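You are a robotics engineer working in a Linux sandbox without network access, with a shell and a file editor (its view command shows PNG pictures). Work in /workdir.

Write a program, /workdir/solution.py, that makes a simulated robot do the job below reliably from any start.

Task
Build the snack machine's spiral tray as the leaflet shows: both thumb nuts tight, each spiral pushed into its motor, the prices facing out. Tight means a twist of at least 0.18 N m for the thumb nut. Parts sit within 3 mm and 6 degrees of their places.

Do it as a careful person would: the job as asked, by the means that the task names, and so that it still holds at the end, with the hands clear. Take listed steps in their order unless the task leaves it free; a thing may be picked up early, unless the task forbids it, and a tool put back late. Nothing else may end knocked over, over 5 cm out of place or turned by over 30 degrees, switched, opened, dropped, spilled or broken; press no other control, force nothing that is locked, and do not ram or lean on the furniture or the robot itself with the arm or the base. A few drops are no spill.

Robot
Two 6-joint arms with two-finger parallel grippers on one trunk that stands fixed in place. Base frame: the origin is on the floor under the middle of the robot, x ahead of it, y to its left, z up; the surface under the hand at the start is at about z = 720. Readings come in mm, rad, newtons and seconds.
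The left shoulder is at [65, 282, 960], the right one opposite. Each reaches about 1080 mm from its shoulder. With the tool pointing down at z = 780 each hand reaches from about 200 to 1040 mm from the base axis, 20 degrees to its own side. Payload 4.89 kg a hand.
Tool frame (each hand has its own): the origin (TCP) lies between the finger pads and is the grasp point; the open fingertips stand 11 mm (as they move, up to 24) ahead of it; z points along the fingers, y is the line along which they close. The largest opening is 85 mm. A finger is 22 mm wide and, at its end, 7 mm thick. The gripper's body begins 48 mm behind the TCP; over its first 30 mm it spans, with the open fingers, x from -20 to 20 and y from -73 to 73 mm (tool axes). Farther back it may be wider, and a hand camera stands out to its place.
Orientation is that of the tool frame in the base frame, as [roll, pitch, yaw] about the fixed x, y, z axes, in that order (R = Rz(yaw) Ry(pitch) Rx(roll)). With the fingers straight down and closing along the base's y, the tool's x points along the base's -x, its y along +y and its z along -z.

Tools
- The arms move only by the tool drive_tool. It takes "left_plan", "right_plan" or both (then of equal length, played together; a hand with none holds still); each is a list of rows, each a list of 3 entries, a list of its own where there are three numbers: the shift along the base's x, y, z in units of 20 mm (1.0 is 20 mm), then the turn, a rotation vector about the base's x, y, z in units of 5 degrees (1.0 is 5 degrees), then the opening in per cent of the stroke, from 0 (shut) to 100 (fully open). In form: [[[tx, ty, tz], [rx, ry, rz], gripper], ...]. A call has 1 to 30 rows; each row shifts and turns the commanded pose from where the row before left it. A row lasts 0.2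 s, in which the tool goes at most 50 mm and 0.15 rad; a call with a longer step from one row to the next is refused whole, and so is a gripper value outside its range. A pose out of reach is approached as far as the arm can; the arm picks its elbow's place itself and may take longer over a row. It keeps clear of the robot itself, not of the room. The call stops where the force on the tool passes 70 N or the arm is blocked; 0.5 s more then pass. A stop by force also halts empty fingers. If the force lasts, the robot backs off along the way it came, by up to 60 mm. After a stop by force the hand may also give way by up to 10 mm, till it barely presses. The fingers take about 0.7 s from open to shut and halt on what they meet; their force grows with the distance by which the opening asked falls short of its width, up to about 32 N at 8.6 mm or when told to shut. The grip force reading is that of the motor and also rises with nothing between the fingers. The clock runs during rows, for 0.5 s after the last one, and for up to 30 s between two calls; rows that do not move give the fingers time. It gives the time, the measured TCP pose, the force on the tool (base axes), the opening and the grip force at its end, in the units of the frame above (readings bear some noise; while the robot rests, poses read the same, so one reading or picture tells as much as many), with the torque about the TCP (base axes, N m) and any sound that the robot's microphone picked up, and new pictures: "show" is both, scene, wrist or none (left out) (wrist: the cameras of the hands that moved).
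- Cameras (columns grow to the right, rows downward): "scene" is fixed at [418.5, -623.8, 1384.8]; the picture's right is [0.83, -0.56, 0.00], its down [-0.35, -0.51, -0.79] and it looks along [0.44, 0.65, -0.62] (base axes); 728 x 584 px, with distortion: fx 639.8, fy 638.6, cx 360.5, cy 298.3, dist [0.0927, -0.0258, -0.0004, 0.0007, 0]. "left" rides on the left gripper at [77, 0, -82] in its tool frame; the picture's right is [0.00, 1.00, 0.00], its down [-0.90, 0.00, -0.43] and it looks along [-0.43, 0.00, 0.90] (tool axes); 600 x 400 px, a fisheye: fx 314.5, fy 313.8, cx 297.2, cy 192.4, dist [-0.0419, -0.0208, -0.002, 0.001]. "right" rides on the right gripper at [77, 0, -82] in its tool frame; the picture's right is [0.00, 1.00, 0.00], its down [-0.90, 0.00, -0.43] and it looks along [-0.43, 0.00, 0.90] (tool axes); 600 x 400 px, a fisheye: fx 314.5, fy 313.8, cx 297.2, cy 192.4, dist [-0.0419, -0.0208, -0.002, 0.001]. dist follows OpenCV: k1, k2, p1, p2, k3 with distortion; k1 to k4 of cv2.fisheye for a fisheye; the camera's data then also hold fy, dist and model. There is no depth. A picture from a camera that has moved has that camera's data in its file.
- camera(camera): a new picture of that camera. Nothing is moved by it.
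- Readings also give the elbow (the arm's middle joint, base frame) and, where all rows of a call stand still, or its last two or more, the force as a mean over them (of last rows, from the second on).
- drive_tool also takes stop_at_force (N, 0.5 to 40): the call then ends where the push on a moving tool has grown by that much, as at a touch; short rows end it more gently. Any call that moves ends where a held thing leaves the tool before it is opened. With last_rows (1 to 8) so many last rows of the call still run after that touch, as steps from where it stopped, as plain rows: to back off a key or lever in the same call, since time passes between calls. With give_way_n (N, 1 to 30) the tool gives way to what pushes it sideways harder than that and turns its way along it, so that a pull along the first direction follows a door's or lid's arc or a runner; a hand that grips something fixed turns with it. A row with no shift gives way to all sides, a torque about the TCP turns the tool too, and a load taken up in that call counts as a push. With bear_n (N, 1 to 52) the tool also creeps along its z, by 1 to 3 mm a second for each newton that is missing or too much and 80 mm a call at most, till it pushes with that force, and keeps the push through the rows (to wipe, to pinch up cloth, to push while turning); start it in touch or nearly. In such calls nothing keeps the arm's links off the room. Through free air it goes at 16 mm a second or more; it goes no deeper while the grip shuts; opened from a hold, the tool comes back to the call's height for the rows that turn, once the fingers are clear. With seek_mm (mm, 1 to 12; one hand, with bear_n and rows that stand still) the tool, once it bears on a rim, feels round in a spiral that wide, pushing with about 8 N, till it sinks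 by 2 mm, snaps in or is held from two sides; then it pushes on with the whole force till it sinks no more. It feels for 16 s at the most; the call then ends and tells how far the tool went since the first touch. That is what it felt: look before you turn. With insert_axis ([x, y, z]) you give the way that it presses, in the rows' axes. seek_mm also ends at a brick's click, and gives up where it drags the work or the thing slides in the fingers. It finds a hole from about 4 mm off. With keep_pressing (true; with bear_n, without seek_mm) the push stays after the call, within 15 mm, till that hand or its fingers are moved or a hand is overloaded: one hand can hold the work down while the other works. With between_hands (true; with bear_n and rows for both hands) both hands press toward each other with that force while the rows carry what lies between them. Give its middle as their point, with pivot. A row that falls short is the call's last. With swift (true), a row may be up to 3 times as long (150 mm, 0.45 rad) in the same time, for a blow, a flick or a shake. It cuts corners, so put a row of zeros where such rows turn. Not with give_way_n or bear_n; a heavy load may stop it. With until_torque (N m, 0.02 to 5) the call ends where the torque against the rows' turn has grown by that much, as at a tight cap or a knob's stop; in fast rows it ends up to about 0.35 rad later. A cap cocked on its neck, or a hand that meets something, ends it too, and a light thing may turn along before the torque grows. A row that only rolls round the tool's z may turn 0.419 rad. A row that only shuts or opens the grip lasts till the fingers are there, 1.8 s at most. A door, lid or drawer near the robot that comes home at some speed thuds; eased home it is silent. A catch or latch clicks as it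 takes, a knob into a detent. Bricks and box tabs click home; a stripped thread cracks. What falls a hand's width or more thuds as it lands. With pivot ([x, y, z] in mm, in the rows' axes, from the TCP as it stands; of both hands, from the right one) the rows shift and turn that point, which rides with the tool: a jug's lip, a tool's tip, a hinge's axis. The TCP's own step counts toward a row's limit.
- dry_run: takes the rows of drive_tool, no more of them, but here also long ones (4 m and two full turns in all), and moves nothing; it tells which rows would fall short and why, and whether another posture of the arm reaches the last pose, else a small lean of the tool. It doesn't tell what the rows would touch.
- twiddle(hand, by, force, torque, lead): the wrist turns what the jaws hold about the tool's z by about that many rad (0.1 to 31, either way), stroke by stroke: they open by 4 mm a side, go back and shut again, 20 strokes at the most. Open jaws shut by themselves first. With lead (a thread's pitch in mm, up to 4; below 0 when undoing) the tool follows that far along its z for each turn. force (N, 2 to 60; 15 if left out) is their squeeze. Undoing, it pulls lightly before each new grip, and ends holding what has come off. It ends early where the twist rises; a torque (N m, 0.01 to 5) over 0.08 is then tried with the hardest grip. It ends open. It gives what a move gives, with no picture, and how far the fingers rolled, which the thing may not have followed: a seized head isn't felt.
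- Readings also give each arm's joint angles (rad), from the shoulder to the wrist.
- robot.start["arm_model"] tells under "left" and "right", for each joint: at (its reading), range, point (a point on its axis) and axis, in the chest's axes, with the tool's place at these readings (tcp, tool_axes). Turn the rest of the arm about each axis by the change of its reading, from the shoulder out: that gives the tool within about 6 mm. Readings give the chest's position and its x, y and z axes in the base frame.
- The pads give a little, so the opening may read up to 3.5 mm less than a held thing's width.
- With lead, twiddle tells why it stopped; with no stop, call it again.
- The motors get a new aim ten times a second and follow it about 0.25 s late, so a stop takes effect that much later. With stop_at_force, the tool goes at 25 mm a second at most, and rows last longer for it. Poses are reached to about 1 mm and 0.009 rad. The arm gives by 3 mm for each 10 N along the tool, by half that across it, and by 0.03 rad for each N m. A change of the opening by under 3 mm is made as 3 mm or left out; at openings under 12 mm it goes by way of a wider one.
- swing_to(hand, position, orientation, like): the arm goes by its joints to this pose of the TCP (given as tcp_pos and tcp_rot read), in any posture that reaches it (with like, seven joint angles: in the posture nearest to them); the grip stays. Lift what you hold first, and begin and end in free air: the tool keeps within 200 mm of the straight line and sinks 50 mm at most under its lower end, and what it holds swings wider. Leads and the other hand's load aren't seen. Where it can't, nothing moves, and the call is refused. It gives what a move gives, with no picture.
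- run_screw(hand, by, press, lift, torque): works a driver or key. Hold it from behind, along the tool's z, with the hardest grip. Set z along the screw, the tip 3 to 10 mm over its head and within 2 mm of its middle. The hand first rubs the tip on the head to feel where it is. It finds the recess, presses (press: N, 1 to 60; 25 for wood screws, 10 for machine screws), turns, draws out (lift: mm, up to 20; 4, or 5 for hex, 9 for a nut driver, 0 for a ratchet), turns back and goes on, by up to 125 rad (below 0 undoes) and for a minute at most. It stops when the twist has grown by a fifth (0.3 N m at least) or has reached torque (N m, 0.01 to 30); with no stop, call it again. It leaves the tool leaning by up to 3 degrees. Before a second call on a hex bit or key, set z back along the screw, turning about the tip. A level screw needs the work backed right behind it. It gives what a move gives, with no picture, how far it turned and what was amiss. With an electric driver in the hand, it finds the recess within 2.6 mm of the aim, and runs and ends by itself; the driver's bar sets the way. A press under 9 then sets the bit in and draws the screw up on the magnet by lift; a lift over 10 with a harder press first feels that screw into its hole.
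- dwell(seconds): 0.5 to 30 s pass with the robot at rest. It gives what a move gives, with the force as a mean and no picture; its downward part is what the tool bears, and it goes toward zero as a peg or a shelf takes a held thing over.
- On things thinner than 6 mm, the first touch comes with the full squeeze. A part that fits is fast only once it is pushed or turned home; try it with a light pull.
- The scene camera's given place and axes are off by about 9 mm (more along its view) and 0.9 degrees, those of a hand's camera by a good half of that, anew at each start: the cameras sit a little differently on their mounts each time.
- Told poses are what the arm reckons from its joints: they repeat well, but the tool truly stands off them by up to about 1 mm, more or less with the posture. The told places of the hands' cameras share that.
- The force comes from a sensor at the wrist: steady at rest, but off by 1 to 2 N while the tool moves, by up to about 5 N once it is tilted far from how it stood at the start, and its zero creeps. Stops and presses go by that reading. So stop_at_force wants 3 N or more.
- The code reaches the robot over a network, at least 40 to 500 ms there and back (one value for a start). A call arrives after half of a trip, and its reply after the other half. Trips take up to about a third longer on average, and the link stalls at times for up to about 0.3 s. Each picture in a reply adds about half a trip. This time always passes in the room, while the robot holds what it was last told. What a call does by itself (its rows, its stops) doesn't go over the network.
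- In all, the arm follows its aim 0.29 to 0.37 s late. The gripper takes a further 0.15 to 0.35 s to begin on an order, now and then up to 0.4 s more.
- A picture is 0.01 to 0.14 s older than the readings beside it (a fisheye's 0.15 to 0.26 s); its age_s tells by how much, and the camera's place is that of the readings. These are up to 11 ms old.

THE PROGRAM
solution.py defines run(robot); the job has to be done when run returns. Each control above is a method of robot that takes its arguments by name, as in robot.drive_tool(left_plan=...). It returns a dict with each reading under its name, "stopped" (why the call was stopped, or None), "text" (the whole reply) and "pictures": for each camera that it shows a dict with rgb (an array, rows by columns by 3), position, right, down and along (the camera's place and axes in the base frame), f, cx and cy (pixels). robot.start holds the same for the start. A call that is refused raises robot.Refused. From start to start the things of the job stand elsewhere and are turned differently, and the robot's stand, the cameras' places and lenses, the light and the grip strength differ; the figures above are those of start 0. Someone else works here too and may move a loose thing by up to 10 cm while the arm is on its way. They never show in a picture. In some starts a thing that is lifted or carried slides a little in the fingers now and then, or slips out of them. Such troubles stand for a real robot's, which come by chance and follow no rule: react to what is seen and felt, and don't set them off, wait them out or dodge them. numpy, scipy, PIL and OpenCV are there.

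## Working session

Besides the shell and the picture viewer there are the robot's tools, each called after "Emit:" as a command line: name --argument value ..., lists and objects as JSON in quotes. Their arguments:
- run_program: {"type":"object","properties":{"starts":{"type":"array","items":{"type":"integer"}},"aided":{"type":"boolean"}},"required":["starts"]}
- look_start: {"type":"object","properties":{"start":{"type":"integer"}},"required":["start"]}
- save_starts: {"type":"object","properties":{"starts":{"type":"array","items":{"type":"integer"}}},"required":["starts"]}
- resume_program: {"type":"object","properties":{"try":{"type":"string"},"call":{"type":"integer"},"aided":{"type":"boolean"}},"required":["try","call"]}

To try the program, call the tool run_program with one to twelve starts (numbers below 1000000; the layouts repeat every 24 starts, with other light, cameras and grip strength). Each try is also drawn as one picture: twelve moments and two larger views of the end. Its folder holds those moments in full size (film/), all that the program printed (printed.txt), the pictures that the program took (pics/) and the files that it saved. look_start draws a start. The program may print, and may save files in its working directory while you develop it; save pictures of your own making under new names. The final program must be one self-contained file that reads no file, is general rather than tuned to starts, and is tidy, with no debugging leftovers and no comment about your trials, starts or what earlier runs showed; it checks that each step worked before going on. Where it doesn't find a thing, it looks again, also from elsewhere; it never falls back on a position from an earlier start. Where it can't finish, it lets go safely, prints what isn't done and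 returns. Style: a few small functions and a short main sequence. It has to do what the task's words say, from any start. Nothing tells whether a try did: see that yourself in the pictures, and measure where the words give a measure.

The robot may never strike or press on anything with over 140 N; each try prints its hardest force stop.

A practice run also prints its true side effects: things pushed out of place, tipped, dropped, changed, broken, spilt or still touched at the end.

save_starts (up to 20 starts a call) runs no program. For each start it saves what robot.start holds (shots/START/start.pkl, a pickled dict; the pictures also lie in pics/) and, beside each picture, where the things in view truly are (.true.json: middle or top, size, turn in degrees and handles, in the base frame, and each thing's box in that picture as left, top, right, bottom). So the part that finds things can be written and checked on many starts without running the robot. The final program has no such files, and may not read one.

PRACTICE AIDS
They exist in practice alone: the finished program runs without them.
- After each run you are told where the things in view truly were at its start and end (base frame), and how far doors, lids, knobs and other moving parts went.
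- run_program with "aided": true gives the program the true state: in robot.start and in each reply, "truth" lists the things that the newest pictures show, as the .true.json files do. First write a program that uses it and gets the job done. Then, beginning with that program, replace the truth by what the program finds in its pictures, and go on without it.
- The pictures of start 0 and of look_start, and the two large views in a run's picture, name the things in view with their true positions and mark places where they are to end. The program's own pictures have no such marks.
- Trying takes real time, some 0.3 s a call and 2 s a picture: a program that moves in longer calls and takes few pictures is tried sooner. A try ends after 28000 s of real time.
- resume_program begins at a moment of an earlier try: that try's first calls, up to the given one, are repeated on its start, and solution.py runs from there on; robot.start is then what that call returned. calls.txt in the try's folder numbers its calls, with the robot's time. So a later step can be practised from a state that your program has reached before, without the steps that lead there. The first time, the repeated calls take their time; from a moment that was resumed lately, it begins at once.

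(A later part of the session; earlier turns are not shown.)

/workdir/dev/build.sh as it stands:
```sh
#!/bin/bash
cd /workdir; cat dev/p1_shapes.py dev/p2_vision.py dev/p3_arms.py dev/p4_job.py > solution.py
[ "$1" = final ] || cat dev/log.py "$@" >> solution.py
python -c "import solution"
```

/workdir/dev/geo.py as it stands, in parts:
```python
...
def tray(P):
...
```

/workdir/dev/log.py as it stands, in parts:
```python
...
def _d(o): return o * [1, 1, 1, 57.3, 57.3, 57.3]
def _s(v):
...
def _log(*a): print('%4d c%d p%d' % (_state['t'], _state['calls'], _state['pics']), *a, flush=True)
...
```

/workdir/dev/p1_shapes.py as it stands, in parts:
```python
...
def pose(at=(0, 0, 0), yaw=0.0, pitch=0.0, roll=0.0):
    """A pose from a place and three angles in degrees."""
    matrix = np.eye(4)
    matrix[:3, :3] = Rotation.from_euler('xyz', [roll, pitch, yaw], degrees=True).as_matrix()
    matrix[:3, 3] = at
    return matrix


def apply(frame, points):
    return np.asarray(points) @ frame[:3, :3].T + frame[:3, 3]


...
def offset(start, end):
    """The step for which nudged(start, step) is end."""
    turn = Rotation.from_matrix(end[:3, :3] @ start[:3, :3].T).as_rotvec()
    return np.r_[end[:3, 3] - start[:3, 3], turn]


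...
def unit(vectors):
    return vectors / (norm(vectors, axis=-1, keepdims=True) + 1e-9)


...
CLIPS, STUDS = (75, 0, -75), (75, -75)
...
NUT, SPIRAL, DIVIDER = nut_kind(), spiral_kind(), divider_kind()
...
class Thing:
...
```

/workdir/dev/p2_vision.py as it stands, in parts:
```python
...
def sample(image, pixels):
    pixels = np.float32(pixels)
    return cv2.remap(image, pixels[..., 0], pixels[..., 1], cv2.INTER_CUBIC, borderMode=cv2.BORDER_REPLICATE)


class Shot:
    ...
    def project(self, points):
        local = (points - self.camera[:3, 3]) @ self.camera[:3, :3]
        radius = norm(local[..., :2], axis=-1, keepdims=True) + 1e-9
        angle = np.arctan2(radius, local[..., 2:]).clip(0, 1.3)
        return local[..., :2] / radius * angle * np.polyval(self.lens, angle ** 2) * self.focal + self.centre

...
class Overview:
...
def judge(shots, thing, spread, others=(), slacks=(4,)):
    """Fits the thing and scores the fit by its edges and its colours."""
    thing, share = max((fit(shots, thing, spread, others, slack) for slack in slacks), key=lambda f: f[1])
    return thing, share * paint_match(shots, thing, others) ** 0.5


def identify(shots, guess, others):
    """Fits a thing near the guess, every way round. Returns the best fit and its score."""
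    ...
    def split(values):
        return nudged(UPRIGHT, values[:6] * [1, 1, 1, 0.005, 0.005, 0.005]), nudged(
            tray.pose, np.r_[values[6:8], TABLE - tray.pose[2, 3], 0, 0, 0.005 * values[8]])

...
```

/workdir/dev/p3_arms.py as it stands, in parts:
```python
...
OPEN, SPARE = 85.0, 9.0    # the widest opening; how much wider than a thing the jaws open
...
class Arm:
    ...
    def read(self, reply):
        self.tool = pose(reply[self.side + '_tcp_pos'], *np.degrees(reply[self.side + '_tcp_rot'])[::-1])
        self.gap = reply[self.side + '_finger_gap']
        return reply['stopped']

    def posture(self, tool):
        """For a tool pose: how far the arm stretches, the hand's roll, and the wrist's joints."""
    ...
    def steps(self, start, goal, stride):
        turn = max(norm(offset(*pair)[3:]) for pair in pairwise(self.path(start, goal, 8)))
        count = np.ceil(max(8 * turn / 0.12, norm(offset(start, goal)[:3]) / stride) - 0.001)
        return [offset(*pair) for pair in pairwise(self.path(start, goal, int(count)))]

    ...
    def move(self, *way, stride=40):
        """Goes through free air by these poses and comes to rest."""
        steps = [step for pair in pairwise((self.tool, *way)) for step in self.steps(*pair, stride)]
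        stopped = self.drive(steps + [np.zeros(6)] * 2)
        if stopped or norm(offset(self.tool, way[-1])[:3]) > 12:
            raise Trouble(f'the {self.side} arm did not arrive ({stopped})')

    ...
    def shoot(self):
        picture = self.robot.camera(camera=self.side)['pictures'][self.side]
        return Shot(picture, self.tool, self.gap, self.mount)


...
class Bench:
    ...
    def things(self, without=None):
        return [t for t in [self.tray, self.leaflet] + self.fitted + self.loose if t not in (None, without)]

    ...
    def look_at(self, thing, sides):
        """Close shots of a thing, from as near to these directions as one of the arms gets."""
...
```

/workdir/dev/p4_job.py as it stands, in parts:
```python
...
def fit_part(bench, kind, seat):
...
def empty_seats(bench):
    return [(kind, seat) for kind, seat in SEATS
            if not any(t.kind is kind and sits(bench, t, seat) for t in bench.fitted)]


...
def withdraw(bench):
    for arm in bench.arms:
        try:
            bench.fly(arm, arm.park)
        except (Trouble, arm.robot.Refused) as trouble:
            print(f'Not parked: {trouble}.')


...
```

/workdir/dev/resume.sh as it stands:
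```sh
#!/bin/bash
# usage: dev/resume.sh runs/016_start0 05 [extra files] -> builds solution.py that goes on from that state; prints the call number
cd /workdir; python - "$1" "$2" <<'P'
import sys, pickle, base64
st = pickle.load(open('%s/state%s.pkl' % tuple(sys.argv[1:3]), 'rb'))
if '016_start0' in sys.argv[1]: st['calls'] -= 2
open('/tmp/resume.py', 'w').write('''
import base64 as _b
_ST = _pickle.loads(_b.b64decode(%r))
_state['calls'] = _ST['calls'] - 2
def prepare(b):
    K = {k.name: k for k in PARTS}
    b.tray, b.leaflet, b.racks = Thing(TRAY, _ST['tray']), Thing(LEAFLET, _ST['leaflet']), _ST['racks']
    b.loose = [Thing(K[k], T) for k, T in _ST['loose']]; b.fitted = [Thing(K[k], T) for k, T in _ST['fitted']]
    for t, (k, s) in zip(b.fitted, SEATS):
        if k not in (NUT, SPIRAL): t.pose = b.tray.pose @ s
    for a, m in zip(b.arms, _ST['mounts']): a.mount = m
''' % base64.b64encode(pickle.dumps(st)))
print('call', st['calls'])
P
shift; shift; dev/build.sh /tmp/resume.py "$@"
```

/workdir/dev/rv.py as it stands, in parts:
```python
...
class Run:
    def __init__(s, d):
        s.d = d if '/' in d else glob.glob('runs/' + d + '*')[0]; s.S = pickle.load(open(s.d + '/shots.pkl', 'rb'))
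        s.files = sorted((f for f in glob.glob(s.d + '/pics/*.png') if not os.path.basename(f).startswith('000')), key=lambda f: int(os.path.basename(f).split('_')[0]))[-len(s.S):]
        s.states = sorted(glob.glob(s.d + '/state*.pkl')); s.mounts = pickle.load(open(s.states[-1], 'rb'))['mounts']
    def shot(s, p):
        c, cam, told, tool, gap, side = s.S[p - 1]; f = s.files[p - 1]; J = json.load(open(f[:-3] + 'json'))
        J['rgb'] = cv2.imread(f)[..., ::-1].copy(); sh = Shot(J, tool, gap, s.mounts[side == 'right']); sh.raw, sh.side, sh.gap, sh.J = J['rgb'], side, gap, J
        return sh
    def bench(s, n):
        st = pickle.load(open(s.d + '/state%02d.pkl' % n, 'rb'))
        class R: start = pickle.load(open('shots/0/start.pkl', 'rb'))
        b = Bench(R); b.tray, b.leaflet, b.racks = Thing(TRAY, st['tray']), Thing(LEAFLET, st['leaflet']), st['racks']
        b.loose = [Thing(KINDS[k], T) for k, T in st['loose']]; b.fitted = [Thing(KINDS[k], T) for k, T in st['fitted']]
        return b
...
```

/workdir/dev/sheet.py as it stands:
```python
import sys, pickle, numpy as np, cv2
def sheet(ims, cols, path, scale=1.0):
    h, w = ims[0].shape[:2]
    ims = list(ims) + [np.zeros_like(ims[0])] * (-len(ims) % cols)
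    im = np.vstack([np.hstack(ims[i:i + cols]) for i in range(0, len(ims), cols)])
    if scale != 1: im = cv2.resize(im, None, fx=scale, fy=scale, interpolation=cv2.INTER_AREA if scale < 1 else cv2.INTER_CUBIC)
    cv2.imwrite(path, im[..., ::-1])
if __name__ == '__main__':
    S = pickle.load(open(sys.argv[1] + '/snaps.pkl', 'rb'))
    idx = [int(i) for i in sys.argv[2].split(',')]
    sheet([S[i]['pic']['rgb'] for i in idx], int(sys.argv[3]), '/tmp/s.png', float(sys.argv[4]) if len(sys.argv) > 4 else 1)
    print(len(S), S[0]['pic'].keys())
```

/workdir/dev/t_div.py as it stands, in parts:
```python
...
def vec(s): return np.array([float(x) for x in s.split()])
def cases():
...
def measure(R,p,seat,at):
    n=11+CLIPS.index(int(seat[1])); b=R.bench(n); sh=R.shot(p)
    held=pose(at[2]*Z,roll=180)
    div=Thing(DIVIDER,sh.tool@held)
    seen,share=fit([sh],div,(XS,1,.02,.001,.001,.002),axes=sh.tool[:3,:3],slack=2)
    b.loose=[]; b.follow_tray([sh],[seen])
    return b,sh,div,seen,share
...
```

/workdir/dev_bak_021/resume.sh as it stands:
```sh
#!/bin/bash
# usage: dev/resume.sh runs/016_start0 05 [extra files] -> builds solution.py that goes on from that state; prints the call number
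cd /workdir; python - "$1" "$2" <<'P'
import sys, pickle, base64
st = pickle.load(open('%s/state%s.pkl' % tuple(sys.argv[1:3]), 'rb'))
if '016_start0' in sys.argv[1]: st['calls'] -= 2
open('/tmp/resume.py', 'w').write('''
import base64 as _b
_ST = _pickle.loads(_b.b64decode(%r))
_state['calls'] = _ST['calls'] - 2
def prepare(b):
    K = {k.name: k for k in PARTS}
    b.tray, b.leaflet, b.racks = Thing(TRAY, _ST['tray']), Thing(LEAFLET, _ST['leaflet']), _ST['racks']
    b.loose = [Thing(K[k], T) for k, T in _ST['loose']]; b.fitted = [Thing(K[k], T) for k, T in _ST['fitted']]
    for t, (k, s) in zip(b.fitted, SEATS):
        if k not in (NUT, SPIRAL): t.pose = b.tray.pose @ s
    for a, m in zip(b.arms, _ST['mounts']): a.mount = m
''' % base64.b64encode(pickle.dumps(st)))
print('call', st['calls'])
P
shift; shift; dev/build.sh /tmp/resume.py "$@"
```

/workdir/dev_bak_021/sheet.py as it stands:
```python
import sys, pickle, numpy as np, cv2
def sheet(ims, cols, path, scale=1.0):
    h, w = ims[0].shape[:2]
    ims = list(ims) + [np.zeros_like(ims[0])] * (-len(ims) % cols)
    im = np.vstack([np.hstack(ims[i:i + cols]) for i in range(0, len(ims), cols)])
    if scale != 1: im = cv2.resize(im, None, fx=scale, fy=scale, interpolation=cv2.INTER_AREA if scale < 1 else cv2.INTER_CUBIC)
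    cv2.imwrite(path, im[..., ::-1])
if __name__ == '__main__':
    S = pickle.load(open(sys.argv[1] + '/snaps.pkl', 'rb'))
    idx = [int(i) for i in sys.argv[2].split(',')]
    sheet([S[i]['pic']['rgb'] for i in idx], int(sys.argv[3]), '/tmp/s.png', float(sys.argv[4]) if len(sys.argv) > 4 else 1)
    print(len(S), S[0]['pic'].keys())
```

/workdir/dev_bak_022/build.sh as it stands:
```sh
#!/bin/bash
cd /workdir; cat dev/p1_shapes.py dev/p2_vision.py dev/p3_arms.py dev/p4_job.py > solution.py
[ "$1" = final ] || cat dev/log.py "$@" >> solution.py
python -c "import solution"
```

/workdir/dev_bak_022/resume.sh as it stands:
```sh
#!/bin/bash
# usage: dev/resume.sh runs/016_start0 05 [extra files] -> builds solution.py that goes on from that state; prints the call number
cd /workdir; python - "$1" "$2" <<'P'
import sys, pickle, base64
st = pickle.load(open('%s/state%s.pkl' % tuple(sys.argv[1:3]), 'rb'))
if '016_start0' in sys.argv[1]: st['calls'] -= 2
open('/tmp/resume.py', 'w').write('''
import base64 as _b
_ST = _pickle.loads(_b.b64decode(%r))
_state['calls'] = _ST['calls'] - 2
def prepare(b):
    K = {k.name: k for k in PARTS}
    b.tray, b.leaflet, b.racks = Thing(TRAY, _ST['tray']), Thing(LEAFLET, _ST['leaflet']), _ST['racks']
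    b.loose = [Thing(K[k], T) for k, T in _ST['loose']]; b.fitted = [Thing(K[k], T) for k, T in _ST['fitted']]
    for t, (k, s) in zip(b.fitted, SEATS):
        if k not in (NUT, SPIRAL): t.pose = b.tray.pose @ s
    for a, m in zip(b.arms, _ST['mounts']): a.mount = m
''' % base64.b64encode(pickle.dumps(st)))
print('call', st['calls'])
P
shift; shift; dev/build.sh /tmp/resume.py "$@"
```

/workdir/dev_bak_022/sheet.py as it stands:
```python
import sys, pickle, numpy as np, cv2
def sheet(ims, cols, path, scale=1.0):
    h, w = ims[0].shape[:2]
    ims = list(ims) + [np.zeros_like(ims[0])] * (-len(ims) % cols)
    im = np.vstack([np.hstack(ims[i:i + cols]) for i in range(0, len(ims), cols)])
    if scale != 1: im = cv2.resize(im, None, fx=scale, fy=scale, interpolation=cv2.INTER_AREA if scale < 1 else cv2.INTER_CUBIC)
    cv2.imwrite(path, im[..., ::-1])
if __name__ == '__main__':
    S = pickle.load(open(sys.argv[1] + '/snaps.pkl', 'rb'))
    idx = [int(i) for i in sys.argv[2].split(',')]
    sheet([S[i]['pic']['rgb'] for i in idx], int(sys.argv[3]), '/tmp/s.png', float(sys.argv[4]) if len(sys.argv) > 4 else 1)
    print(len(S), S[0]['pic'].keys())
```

```bash
cd /workdir; cat > /tmp/a.py <<'E'
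__name__='x'
exec(open('dev/t_div.py').read())
XS=.01
for d,p,seat,at,P,left,fin in cases():
    R=Run(d); sh=R.shot(p); T=sh.tool@pose(at[2]*Z,roll=180)
    L=open(d+'/printed.txt').read().split('\n'); i=[k for k,l in enumerate(L) if ' p%d sight'%p in l][0]
    j=max(k for k in range(i) if 'divider above' in L[k]); ab=vec(re.search(r'\[(.*?)\]',L[j])[1]); pa=int(re.search(r' p(\d+) ',L[j])[1]); sa=R.shot(pa)
    e=max(k for k in range(j) if ' examine' in L[k]); se=R.shot(int(re.search(r' p(\d+) ',L[e])[1]))
    cam=apply(inv(T),sh.camera[:3,3]); xs=np.arange(-5,5,.1)
    z=lambda x: -26 if cam[0]>72+x else 26
    pts=np.array([(72+x,0,z(x)) for x in xs]); pr=np.log(sample(sh.rgb,sh.project(apply(T,pts))[None])[0].mean(1)+30)
    g=pr[:-4]-pr[4:]; x=xs[2:-2][g.argmax()]
    try:
        b,_,div,seen,share=measure(R,p,seat,at)
        f=lambda Q: (apply(inv(b.tray.pose),T[:3,3]+x*T[:3,0]+Q-sh.tool[:3,3])-seat)
        s='first %.1f left %.0f'%(f(P)[0],left)+(' seek %s'%f(fin) if fin is not None else '')
    except Trouble: s=''
    print(d[5:],p,'true %.1f above %.1f -> examine err %.1f'%(x,ab[:3]@sa.tool[:3,0],x+ab[:3]@sa.tool[:3,0]),se.side[0],sh.side[0],s)
E
python /tmp/a.py
```

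```text
021_start1 114 true -0.6 above 1.2 -> examine err 0.6 l l first 0.9 left 21 seek [-0.48 -0.55 -0.43]
021_start1 121 true -0.9 above 0.5 -> examine err -0.4 l l first 0.3 left 6
021_start1 128 true -0.7 above 1.2 -> examine err 0.5 l l first 0.5 left 6
021_start13 147 true -1.1 above 0.6 -> examine err -0.5 l l first 0.7 left 6
021_start13 154 true -0.0 above 0.5 -> examine err 0.5 l l first 0.3 left 6
021_start13 161 true -0.8 above 1.0 -> examine err 0.2 l l first 0.9 left 20 seek [-0.44 -0.49 -0.45]
021_start19 243 true 0.2 above 0.4 -> examine err 0.6 l l first -0.5 left 21 seek [ 0.69 -0.6  -0.22]
021_start19 250 true 0.6 above -0.3 -> examine err 0.3 l l first -1.5 left 23 seek [ 0.57 -0.02 -0.85]
021_start19 257 true 1.2 above -0.3 -> examine err 0.9 l l first 0.4 left 11
021_start4 152 true 0.8 above 0.2 -> examine err 1.0 r l first -0.2 left 6
021_start4 159 true -0.6 above 1.4 -> examine err 0.8 l l first 1.0 left 6
021_start4 166 true -0.8 above 1.3 -> examine err 0.5 l l first 0.6 left 6
022_start26 119 true -1.0 above 0.9 -> examine err -0.1 l l first 1.1 left 20 seek [-0.58  0.05 -1.26]
022_start26 126 true -2.7 above 2.8 -> examine err 0.1 l l first 2.2 left 21 seek [ 1.5  -1.01  7.3 ]
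022_start26 138 true -0.7 above 0.6 -> examine err -0.1 l r first 2.6 left 8
022_start27 142 true -2.0 above 1.4 -> examine err -0.6 l l first 2.0 left 21 seek [ 0.41 -0.11 -0.1 ]
022_start27 149 true -0.1 above 1.0 -> examine err 0.9 l l first 0.1 left 12
022_start27 156 true 0.1 above -0.4 -> examine err -0.3 l l first -0.2 left 6
022_start32 119 true -2.1 above 2.3 -> examine err 0.2 l l first 2.1 left 22 seek [-0.05  0.42 -0.33]
022_start32 126 true -1.1 above 0.8 -> examine err -0.3 l l first 0.7 left 6
022_start32 133 true -0.7 above 0.8 -> examine err 0.1 l l first 0.3 left 5
022_start38 155 true -0.6 above 0.5 -> examine err -0.1 l l first 0.9 left 6
022_start38 162 true -0.7 above 0.8 -> examine err 0.1 l l first 0.8 left 6
022_start38 169 true -0.6 above 0.6 -> examine err -0.0 l l first 1.0 left 11
022_start9 124 true -1.7 above 1.6 -> examine err -0.1 l l first -1.8 left 23 seek [-0.3  -0.53  8.08]
022_start9 157 true -0.1 above 1.4 -> examine err 1.3 l l first -1.0 left 23 seek [ 1.07 -0.39  8.25]
022_start9 166 true 1.1 above -0.3 -> examine err 0.8 l l 
```

```bash
cd /workdir; cat > /tmp/a.py <<'E'
__name__='x'
exec(open('dev/t_div.py').read())
XS=.01; E=[]
for d,p,seat,at,P,left,fin in cases():
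    R=Run(d); sh=R.shot(p); T=sh.tool@pose(at[2]*Z,roll=180)
    L=open(d+'/printed.txt').read().split('\n'); i=[k for k,l in enumerate(L) if ' p%d sight'%p in l][0]
    j=max(k for k in range(i) if 'divider above' in L[k]); ab=vec(re.search(r'\[(.*?)\]',L[j])[1]); pa=int(re.search(r' p(\d+) ',L[j])[1]); sa=R.shot(pa)
    e=max(k for k in range(j) if ' examine' in L[k]); pe=int(re.search(r' p(\d+) ',L[e])[1])
    m=re.search(r'divider\[(.*?)\] y(\S+)',L[e]); t0=Thing(DIVIDER,pose(vec(m[1]),float(m[2])))
    cam=apply(inv(T),sh.camera[:3,3]); xs=np.arange(-5,5,.1)
    z=lambda x: -26 if cam[0]>72+x else 26
    pts=np.array([(72+x,0,z(x)) for x in xs]); pr=np.log(sample(sh.rgb,sh.project(apply(T,pts))[None])[0].mean(1)+30)
    g=pr[:-4]-pr[4:]; x=xs[2:-2][g.argmax()]+ab[:3]@sa.tool[:3,0]
    b=R.bench(11+CLIPS.index(int(seat[1]))); oth=[t for t in b.things() if norm(t.pose[:3,3]-t0.pose[:3,3])>10]
    t1,s1=identify([R.shot(pe-1),R.shot(pe)],t0,oth)
    t2,s2=judge([sa],t1,(3,3,.05,.001,.001,.02),oth,(1.5,3))
    f=lambda t:(t.pose-t0.pose)[:3,3]@sa.tool[:3,:2]
    E.append((x,x-f(t1)[0],x-f(t2)[0],f(t2)[1],s1,s2))
E=np.array(E); print(E.T.round(1)); print(E.mean(0),E.std(0))
E
python /tmp/a.py
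```

```text
[[ 0.6 -0.4  0.5 -0.5  0.5  0.2  0.6  0.3  0.9  1.   0.8  0.5 -0.1  0.1 -0.1 -0.6  0.9 -0.3  0.2 -0.3  0.1 -0.1  0.1 -0.  -0.1  1.3  0.8]
 [ 0.6 -0.3  0.5 -0.5  0.5  0.2  0.6  0.4  0.9  1.   0.8  0.5 -0.   0.1 -0.  -0.6  0.9 -0.3  0.1 -0.3  0.1 -0.1  0.1 -0.  -0.   1.3  0.8]
 [-0.7 -1.1 -0.4 -1.3 -0.4 -0.5 -0.1  0.7  1.3  0.7 -0.5 -0.7 -1.2 -0.1  0.6 -1.6 -0.1  1.1 -1.9 -0.9  0.5 -0.6 -0.8 -0.7 -1.2  0.6  1.3]
 [ 0.3  0.2  0.3 -0.1  0.3  0.1  0.2 -0.1  0.1  0.3  0.2 -0.1  0.2  0.1 -0.3  0.5  0.4  0.2  0.4  0.1  0.2  0.3  0.2  0.3 -0.1  0.1  0.4]
 [ 0.6  0.7  0.6  0.8  0.7  0.6  0.7  0.7  0.7  0.7  0.7  0.6  0.7  0.7  0.7  0.7  0.7  0.7  0.7  0.7  0.6  0.7  0.6  0.6  0.7  0.6  0.5]
 [ 0.7  0.7  0.7  0.7  0.7  0.7  0.7  0.7  0.7  0.7  0.7  0.6  0.6  0.6  0.6  0.7  0.7  0.7  0.7  0.7  0.6  0.7  0.7  0.7  0.7  0.7  0.7]]
[ 0.25  0.26 -0.3   0.18  0.67  0.67] [0.48 0.48 0.86 0.19 0.05 0.03]
```

```bash
cd /workdir; cat > dev/x_drop.py <<'E'

# ---- dev: opens the jaws during a carry, to practise recovery
import random as _random
_rng = _random.Random(SEED)
_armed = dict(rows=None, arm=None)
def _when(kind): return None
_pick0, _drive0 = pick, Arm.drive
def pick(bench, thing, hop):
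    held = _pick0(bench, thing, hop)
    _armed.update(rows=_when(thing.kind), arm=hop.arm, width=hop.width)
    return held
def _drive(arm, steps, **options):
    n = _armed['rows']
    if n is None or arm is not _armed['arm'] or arm.opening: return _drive0(arm, steps, **options)
    if options: _armed['rows'] = None; return _drive0(arm, steps, **options)
    if n >= len(steps): _armed['rows'] -= len(steps); return _drive0(arm, steps, **options)
    _armed['rows'] = None
    rows = [[list(s[:3] / 20), list(np.degrees(s[3:]) / 5), 0 if i < n else (_armed['width'] + 6) / OPEN * 100] for i, s in enumerate(steps[:n + 3])]
    arm.read(arm.robot.drive_tool(**{arm.side + '_plan': rows[-30:]}))
    _log('INJECTED DROP at', arm.tool[:3, 3])
    return 'the held thing left the tool'
Arm.drive = _drive
E
cat > /tmp/x1.py <<'E'
_plan_rows = [4, 19, 14, 4, 4, 17, 21]
def _when(kind): return _plan_rows.pop(0)
def build(bench):
    for kind, seat in empty_seats(bench):
        try:
            fit_part(bench, kind, seat)
        except Trouble as t:
            print('Trouble', t)
            th = bench.handled; _log('lost', _s(th))
            bench.loose.remove(th)
            bench.look_at(th, [Z + 0.6 * side for side in (X, Y, -X, -Y)])
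            _log('looked')
    L, R = bench.arms
    withdraw(bench)
    for name, zl, zr in (('45', (0, -.707, -.707), (0, .707, -.707)), ('90', (-.57, -.82, 0), (.57, .82, 0))):
        def tool(arm, z, back):
            z = np.array(z); z = unit(z); y = unit(np.cross(z, X)); T = np.eye(4); T[:3, :3] = np.column_stack([np.cross(y, z), y, z])
            T[:3, 3] = np.array([640, 0, 970]) - back * z
            T = T @ pose(yaw=np.degrees(arm.posture(T)[1]))
            return T @ pose(yaw=0 if arm is L else 90)
        try:
            L.opening, R.opening = 60, 14
            L.move(tool(L, zl, 25)); _log(name, 'L', _d(offset(tool(L, zl, 25), L.tool)), L.posture(L.tool)[:2])
            for back in (110, 70, 50, 35, 25):
                R.move(tool(R, zr, back)); _log(name, 'R', back, _d(offset(tool(R, zr, back), R.tool)), R.posture(R.tool)[:2], R.F)
            L.shoot(); R.shoot(); L.robot.camera(camera='scene')
            R.move(tool(R, zr, 110)); L.move(tool(L, zl, 110))
        except Trouble as t: print('Trouble', t)
        withdraw(bench)
E
echo "SEED=1" > /tmp/seed.py; dev/resume.sh runs/022_start26 11 /tmp/seed.py dev/x_drop.py /tmp/x1.py
```

```text
call 468
```

Emit:
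resume_program --try "022_start26" --call 468

```text
start 26: the program ran to its end; ended at 1857 s after 215 calls; force stops 0; side effects: none; picture: runs/023_start26/film.png
truly, at the start (base frame, mm): spiral tray middle [831.0, 120.0, 763.0], turned -97.0 degrees; spiral motor middle [805.0, -101.0, 748.0], turned 78.0 degrees; spiral motor middle [938.0, -305.0, 748.0], turned 137.0 degrees; spiral motor middle [844.0, -325.0, 748.0], turned -98.0 degrees; spiral motor middle [1065.0, -158.0, 748.0], turned 133.0 degrees; clamp bar middle [651.0, 88.0, 726.0], turned -86.0 degrees; wire spiral middle [685.0, 435.0, 750.0], turned -160.0 degrees; wire spiral middle [760.0, 462.0, 750.0], turned -160.0 degrees; wire spiral middle [836.0, 490.0, 750.0], turned -160.0 degrees; wire spiral middle [911.0, 517.0, 750.0], turned -160.0 degrees; lane divider middle [636.0, -169.0, 754.0], turned -15.0 degrees; lane divider middle [670.0, -178.0, 754.0], turned -15.0 degrees; lane divider middle [704.0, -187.0, 754.0], turned -15.0 degrees; blue price tag middle [892.0, -100.0, 744.0], turned -106.0 degrees; purple price tag middle [906.0, -197.0, 744.0], turned -106.0 degrees; orange price tag middle [867.0, -187.0, 744.0], turned -106.0 degrees
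truly, at the end (base frame, mm): spiral tray middle [711.0, 120.0, 763.0], turned -97.0 degrees; spiral motor middle [817.0, 221.0, 754.0], turned -97.0 degrees; spiral motor middle [792.0, -3.0, 754.0], turned -97.0 degrees; spiral motor middle [800.0, 72.0, 754.0], turned -97.0 degrees; spiral motor middle [809.0, 147.0, 754.0], turned -97.0 degrees; clamp bar middle [805.0, 109.0, 788.0], turned -96.0 degrees; wire spiral middle [732.0, 231.0, 750.0], turned -97.0 degrees; wire spiral middle [722.0, 156.0, 750.0], turned -96.0 degrees; wire spiral middle [714.0, 82.0, 750.0], turned -97.0 degrees; wire spiral middle [705.0, 4.0, 751.0], turned -95.0 degrees; lane divider middle [636.0, -169.0, 754.0], turned -15.0 degrees; lane divider middle [697.0, 38.0, 744.0], turned 84.0 degrees; lane divider middle [644.0, -58.0, 722.0], turned -141.0 degrees; blue price tag middle [893.0, -99.0, 744.0], turned -107.0 degrees; purple price tag middle [904.0, -189.0, 749.0], turned -103.0 degrees; orange price tag middle [599.0, 94.0, 747.0], turned -97.0 degrees
jaws gap 4.8 F [-0.2  0.1  0. ] 
1732 c631 p46 sight gre 0.61 [-0.  -0.4 -0.  -0.  -0.  -0. ]; gre 0.63 [ 1.2 -0.4 -2.2 -0.   0.6 -0. ]; tra 0.70 [ 0.5  0.6 -0.4 -0.   0.  -0.2]; tra 0.31 [-4.7  0.6 -1.5 -0.   0.1 -0.4] 
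1734 c632 p46 INJECTED DROP at [589.6  17.6 789. ]
1736 c633 p46 jaws gap 4.8 F [-0.1 -0.4  0. ] 
1749 c640 p46 settle [ 930.3 -114.1  804. ] err [-0.3  0.1 -0.7  0.   0.   0. ] 
1752 c641 p46 feel [ -0.   -0.  -40.3] left 27.0 F [-0.2 -0.3 -0.7] M [ 3. -6. -1.] gap 4.8 
1755 c642 p46 read stopped in row 2 (right hand): it sank and bears again, or is held from two sides; the com the right tool went since the first touch: [-0.9, -1.4, -5.6] 
1755 c642 p46 seek [ 929.1 -116.   784.4] F [-0.3 -0.1  0.5] 
Trouble the right arm did not arrive (the held thing left the tool)
1759 c644 p46 lost green tag[ 930.8 -110.7  743.2] y-16.2 up1.00
1784 c653 p50 looked
1795 c656 p50 45 L [-0.3  0.1 -1.  -0.1  0.2  0. ] (np.float64(542.7000737373257), np.float64(-0.0004660122971052095))
1800 c657 p50 45 R 110 [ 0.4 -0.5  0.1 -0.2 -0.1  0.2] (np.float64(552.4031118301141), np.float64(-1.5653007755643935)) [-2.2 -0.8 -0.8]
1801 c658 p50 45 R 70 [ 0.   0.3  0.1 -0.   0.  -0. ] (np.float64(545.4574289730223), np.float64(-1.5721017894495617)) [-2.1 -1.  -0.3]
1803 c659 p50 45 R 50 [ 0.4 -0.6  0.9  0.4  0.3 -0.1] (np.float64(543.8879464138654), np.float64(-1.5704954237562434)) [-1.8 -2.9  2.1]
1804 c660 p50 45 R 35 [-0.2 -0.3 -0.9 -0.   0.  -0.1] (np.float64(542.3125467476833), np.float64(-1.5716481224553633)) [-1.5 -3.3 -1.1]
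1806 c661 p50 45 R 25 [ 0.3 -0.3  0.3 -0.1 -0.3  0.3] (np.float64(543.2280564185172), np.float64(-1.564117257345389)) [-2.4 -3.3 -1.1]
1825 c668 p52 90 L [ 1.3  0.7  0.6 -0.4  0.1 -0.1] (np.float64(758.1463271389292), np.float64(-0.01306052702184992))
1830 c669 p52 90 R 110 [-1.2 -0.5 -1.1  0.4  0.  -0.1] (np.float64(388.2857523954783), np.float64(-1.5817903604637662)) [-5.9 -1.3 -2.9]
1832 c670 p52 90 R 70 [ 0.2  0.5 -0.4 -0.1 -0.1 -0.1] (np.float64(422.7341104454969), np.float64(-1.5675461550663947)) [-5.9 -1.5 -2.8]
1834 c671 p52 90 R 50 [-0.3 -0.1  0.2 -0.1 -0.1 -0.1] (np.float64(439.3221563031783), np.float64(-1.5675632717392116)) [-6.2 -1.5 -2.9]
1835 c672 p52 90 R 35 [ 0.1 -0.3  0.1 -0.1 -0.1 -0.1] (np.float64(452.76554150284323), np.float64(-1.5675748080712442)) [-6.  -1.3 -2.7]
1837 c673 p52 90 R 25 [ 0.4  0.2  0.4  0.2  0.5 -0.1] (np.float64(461.83405097910054), np.float64(-1.5785317848194624)) [-6.4 -1.4 -2.9]
The tray is built.
```

```bash
cd /workdir; grep -n "INJECT\|lost\|looked\|Trouble\|install" runs/023_start26/printed.txt | cut -c1-130; cat > /tmp/a.py <<'E'
exec(open('dev/rv.py').read())
import re
R=Run('023_start26'); ims=[]
for l in open(R.d+'/printed.txt'):
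    if m:=re.search(r'p(\d+) looked',l): ims.append(R.shot(int(m[1])-1).raw)
ims+= [R.shot(51).raw, R.shot(53).raw]
sheet(ims,3,'/tmp/s.png')
E
python /tmp/a.py
```

```text
3:1348 c468 p0 === install divider [-12.  75.  32.]
10:1380 c480 p3 INJECTED DROP at [ 635.8 -169.3  850. ]
12:Trouble the left arm did not arrive (the held thing left the tool)
13:1385 c483 p3 lost divider[ 635.9 -169.4  753.9] y74.8 up1.00
14:1403 c491 p7 looked
15:1403 c491 p7 === install divider [-12.   0.  32.]
22:1442 c507 p10 INJECTED DROP at [698.  120.3 894.8]
24:Trouble the left arm did not arrive (the held thing left the tool)
25:1447 c510 p10 lost divider[697.9 120.7 752. ] y173.5 up1.00
26:1464 c518 p14 looked
27:1464 c518 p14 === install divider [-12. -75.  32.]
34:1501 c532 p17 INJECTED DROP at [693.3  -7.9 895.4]
36:Trouble the right arm did not arrive (the held thing left the tool)
37:1506 c535 p17 lost divider[693.2  -8.  753.2] y13.0 up1.00
38:1524 c543 p21 looked
39:1524 c543 p21 === install blue tag [-108.   112.5   22. ]
46:1554 c557 p24 INJECTED DROP at [ 892.6 -101.   826.9]
48:Trouble the right arm did not arrive (the held thing left the tool)
49:1559 c560 p24 lost blue tag[ 892.7 -100.4  743.5] y-15.9 up1.00
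50:1580 c569 p28 looked
51:1580 c569 p28 === install purple tag [-108.    37.5   22. ]
58:1603 c579 p31 INJECTED DROP at [ 906.2 -197.5  823.6]
60:Trouble the right arm did not arrive (the held thing left the tool)
61:1609 c582 p31 lost purple tag[ 906.5 -197.7  743.6] y-15.9 up1.00
62:1635 c591 p35 looked
63:1635 c591 p35 === install orange tag [-108.   -37.5   22. ]
70:1667 c603 p38 INJECTED DROP at [598.6  94.6 843.3]
72:Trouble the right arm did not arrive (the held thing left the tool)
73:1673 c606 p38 lost orange tag[598.3  94.3 741.9] y-6.5 up1.00
74:1700 c615 p42 looked
75:1700 c615 p42 === install green tag [-108.  -112.5   22. ]
83:1734 c632 p46 INJECTED DROP at [589.6  17.6 789. ]
89:Trouble the right arm did not arrive (the held thing left the tool)
90:1759 c644 p46 lost green tag[ 930.8 -110.7  743.2] y-16.2 up1.00
91:1784 c653 p50 lookedTraceback (most recent call last):
  File "/tmp/a.py", line 7, in <module>
    sheet(ims,3,'/tmp/s.png')
    ~~~~~^^^^^^^^^^^^^^^^^^^^
  File "/workdir/dev/sheet.py", line 5, in sheet
    im = np.vstack([np.hstack(ims[i:i + cols]) for i in range(0, len(ims), cols)])
                    ~~~~~~~~~^^^^^^^^^^^^^^^^^
    return _nx.concatenate(arrs, 1, dtype=dtype, casting=casting)
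           ~~~~~~~~~~~~~~~^^^^^^^^^^^^^^^^^^^^^^^^^^^^^^^^^^^^^^^
ValueError: all the input array dimensions except for the concatenation axis must match exactly, but along dimension 0, the array at index 0 has size 400 and the array at index 1 has size 584
```

View /tmp/s.png

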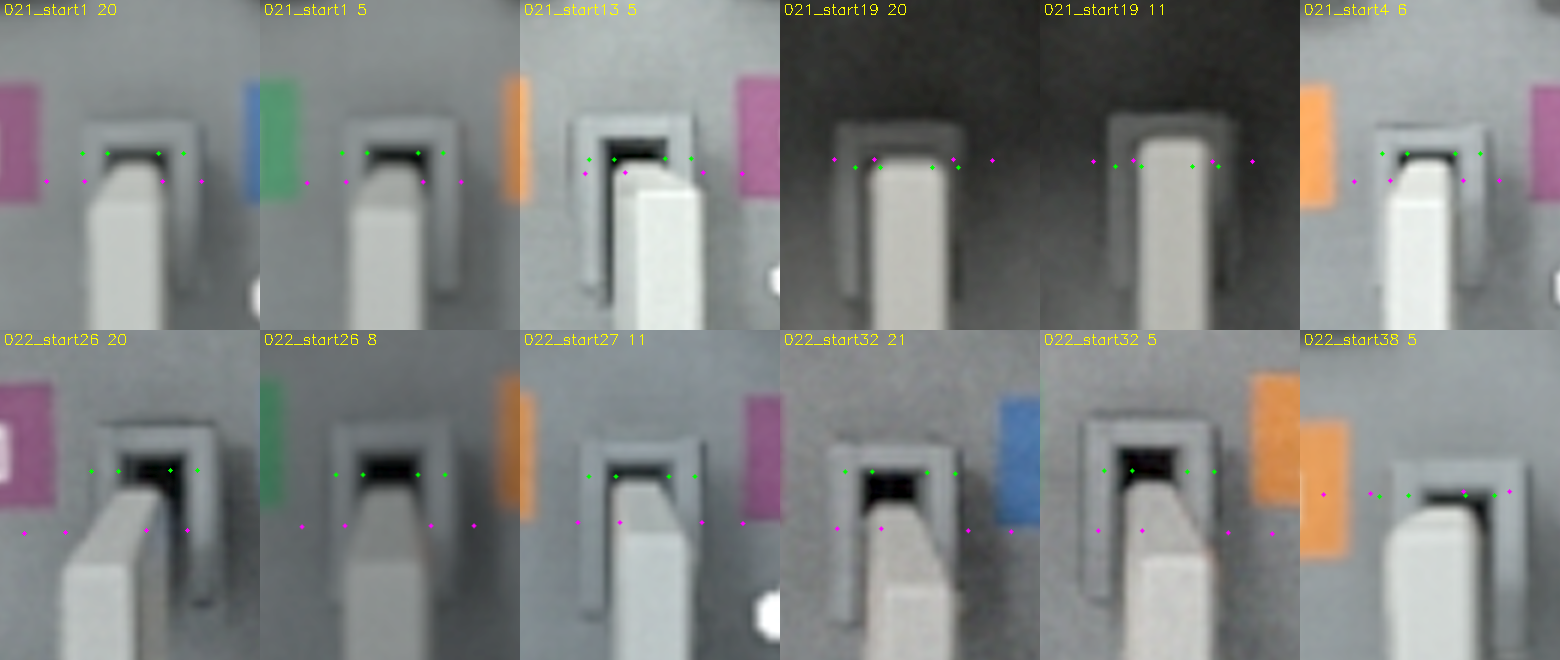

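```bash
cd /workdir; sed -i "s/if not os.path.basename(f).startswith('000'))/if not os.path.basename(f).startswith('000') and 'scene' not in f)/" dev/rv.py; sed -i 's/R.shot(51).raw, R.shot(53).raw/R.shot(52).raw, R.shot(54).raw/' /tmp/a.py; python /tmp/a.py
```

```text
(no output)
```

View /tmp/s.png

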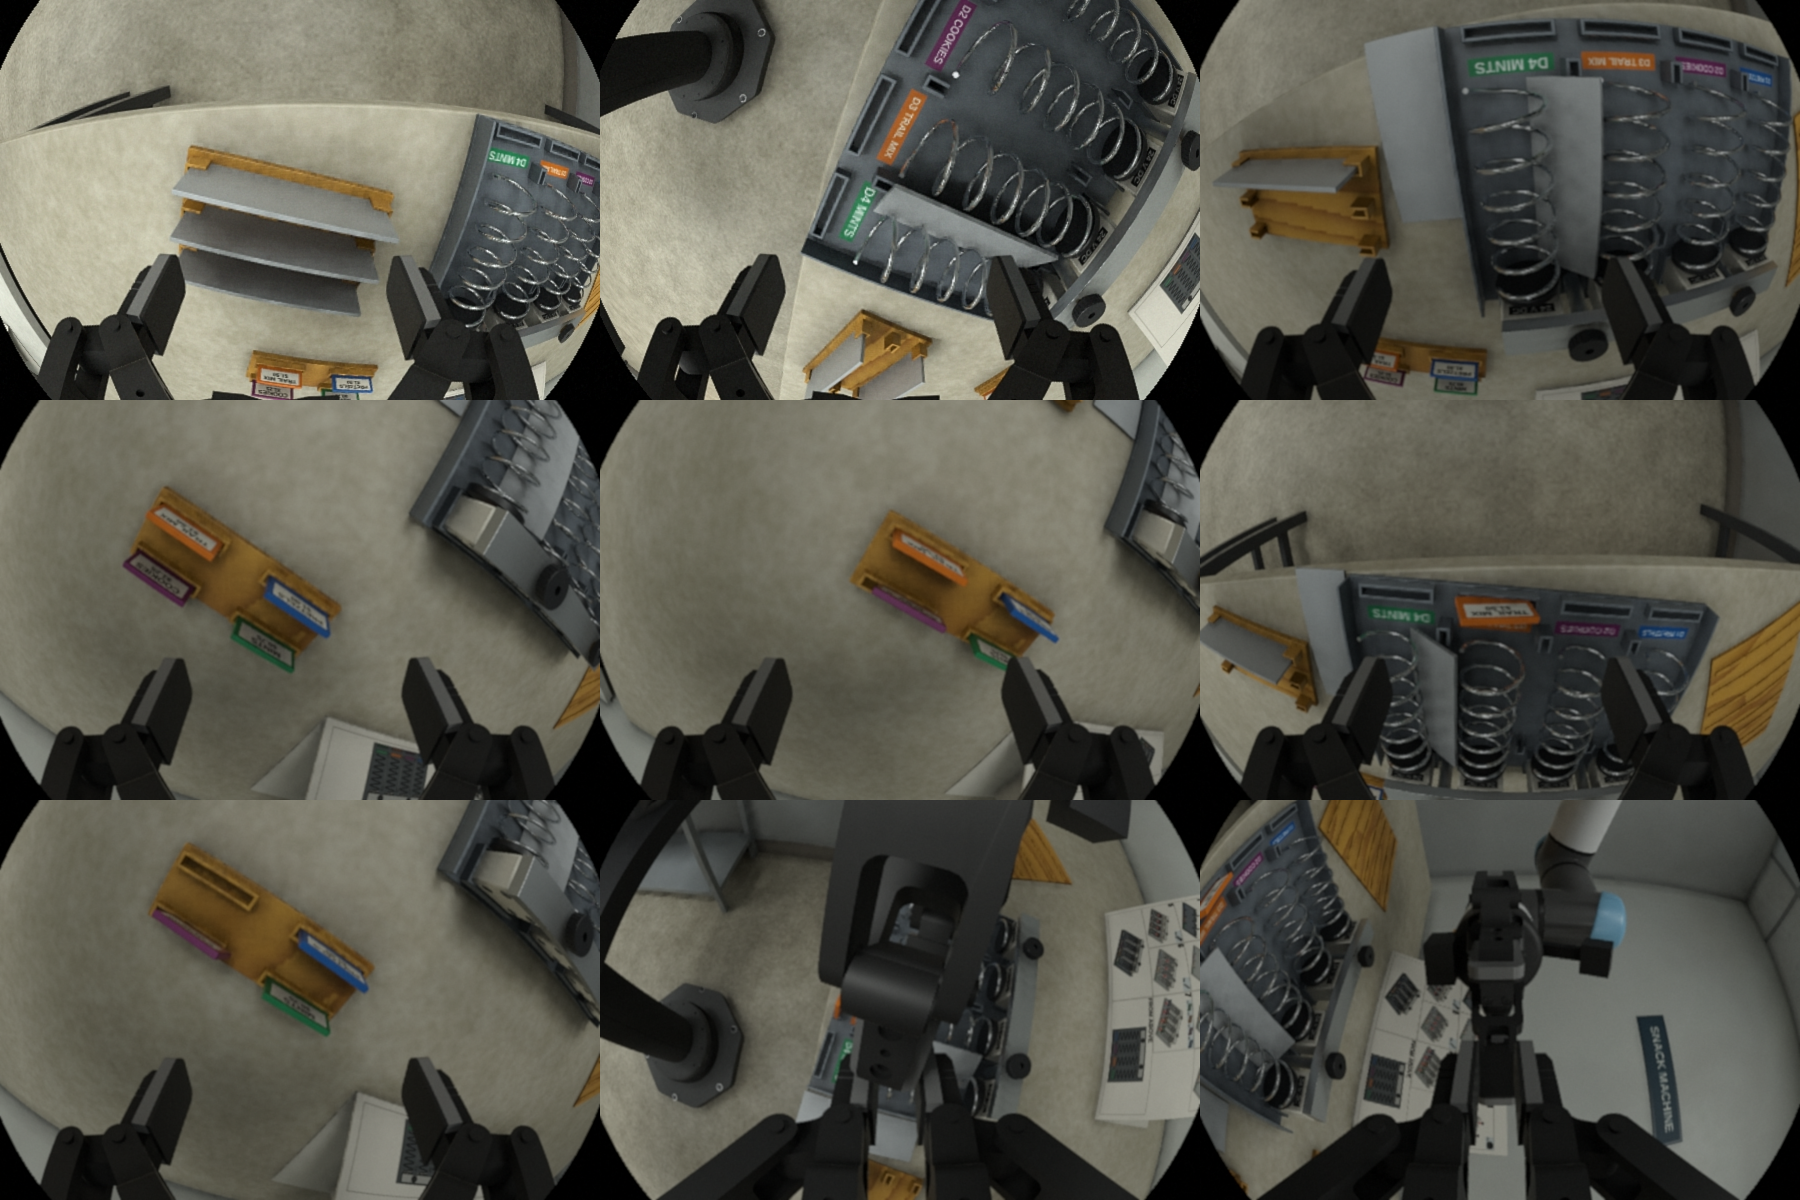

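```bash
cd /workdir; for f in runs/016_start0 runs/021_start19 runs/022_start29 runs/022_start31 runs/022_start38; do echo == $f; awk '/ examine /{last=$0; if(w){print "   after:", $0; w=0}} / read .*left the tool/{print "before:", last; print "   ", substr($0,1,60); w=1}' $f/printed.txt | cut -c1-112; done
```

```text
== runs/016_start0
before:  257 c110 p37 examine (motor[ 880.8 -302.6  747.1] y53.5 up1.00, 0.56) moved [ 0.5  0.4 -0.6  0.  -0.1 -
     272 c118 p38 read stopped in row 5 (right hand): the held t
   after:  376 c157 p55 examine (motor[1000.7 -279.2  747.1] y-50.5 up1.00, 0.65) moved [ 1.1  0.8 -0.7 -0.  -0.
before:  501 c212 p69 examine (motor[ 962.4 -356.5  742.5] y46.3 up0.00, 0.67) moved [ 0.3  0.1 -0.1  0.1 -0.   
     545 c220 p70 read stopped in row 5 (right hand): the held t
   after:  655 c260 p87 examine (motor[ 987.  -323.4  733.8] y71.0 up-0.00, 0.58) moved [ 0.2  0.3  0.1  0.  -0.
before:  655 c260 p87 examine (motor[ 987.  -323.4  733.8] y71.0 up-0.00, 0.58) moved [ 0.2  0.3  0.1  0.  -0.  
     707 c270 p88 read stopped in row 9 (right hand): the held t
   after:  824 c310 p105 examine (motor[ 899.8 -334.4  733.3] y-17.5 up0.00, 0.55) moved [ 0.  -0.  -0.4 -0.  -0
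== runs/021_start19
before:  293 c115 p37 examine (motor[ 837.6 -138.7  747.3] y-139.5 up1.00, 0.61) moved [ 0.3  0.4 -0.3  0.  -0. 
     318 c126 p38 read stopped in row 5 (right hand): the held t
   after:  407 c164 p55 examine (motor[ 838.9 -140.   747. ] y-140.3 up1.00, 0.62) moved [ 0.3 -0.2  0.1 -0.  -0
before: 1321 c421 p113 examine (spiral[692.6 148.2 750.3] y-177.3 up0.33, 0.45) moved [ -6.9   1.1  -0.7 -98.5  
    1335 c427 p114 read stopped in row 3 (left hand): the held t
   after: 1444 c465 p131 examine (spiral[708.9 163.8 750.6] y-169.0 up0.51, 0.46) moved [  13.5    2.7   -0.3 -1
== runs/022_start29
before:  225 c99 p32 examine (motor[ 998.2 -124.5  747.5] y-47.5 up1.00, 0.69) moved [ 0.6  0.5 -0.2  0.1 -0.  -
     240 c108 p33 read stopped in row 5 (right hand): the held t
   after:  323 c148 p50 examine (motor[ 990.8 -130.2  747.1] y-48.2 up1.00, 0.71) moved [-0.  -0.  -0.4  0.1  0.
before:  323 c148 p50 examine (motor[ 990.8 -130.2  747.1] y-48.2 up1.00, 0.71) moved [-0.  -0.  -0.4  0.1  0.  
     343 c159 p51 read stopped in row 13 (right hand): the held 
   after:  426 c197 p68 examine (motor[848.9  58.  742.6] y-39.3 up-0.00, 0.58) moved [ 0.4  0.1 -0.1 -0.  -0.1 
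== runs/022_start31
before: 1203 c396 p102 examine (spiral[617.5 495.  750. ] y-91.3 up0.98, 0.55) moved [ 0.1 -0.2 -0.8  0.6 -7.3 -
    1221 c404 p103 read stopped in row 5 (left hand): the held t
   after: 1297 c443 p120 examine (spiral[619.4 497.1 750.3] y-90.8 up1.00, 0.54) moved [-0.2 -0.4 -0.6  0.5 -3.9
== runs/022_start38
before: 1051 c356 p97 examine (spiral[632.2 470.8 750.7] y-92.2 up0.98, 0.49) moved [-0.2  0.1  0.  -0.1 -3.3 -0
    1071 c366 p98 read stopped in row 5 (left hand): the held th
   after: 1141 c405 p115 examine (spiral[631.1 470.4 750.6] y-92.6 up0.98, 0.49) moved [-0.2  0.1 -0.   0.3 -2.2
before: 1249 c463 p127 examine (spiral[673.3  10.3 750.7] y-1.8 up1.00, 0.62) moved [-1.3 -0.2 -0.2 -1.6  0.   0
    1262 c471 p128 read stopped in row 5 (left hand): the held t
   after: 1329 c509 p145 examine (spiral[675.2   9.1 751.1] y-1.6 up0.99, 0.59) moved [ 0.2 -0.5 -0.2  4.7  0.1 
before: 1560 c629 p173 examine (blue tag[ 817.4 -104.1  743.6] y2.7 up1.00, 0.60) moved [-0.4  0.7  0.4 -0.  -0.
    1586 c641 p174 read stopped in row 16 (right hand): the held
```

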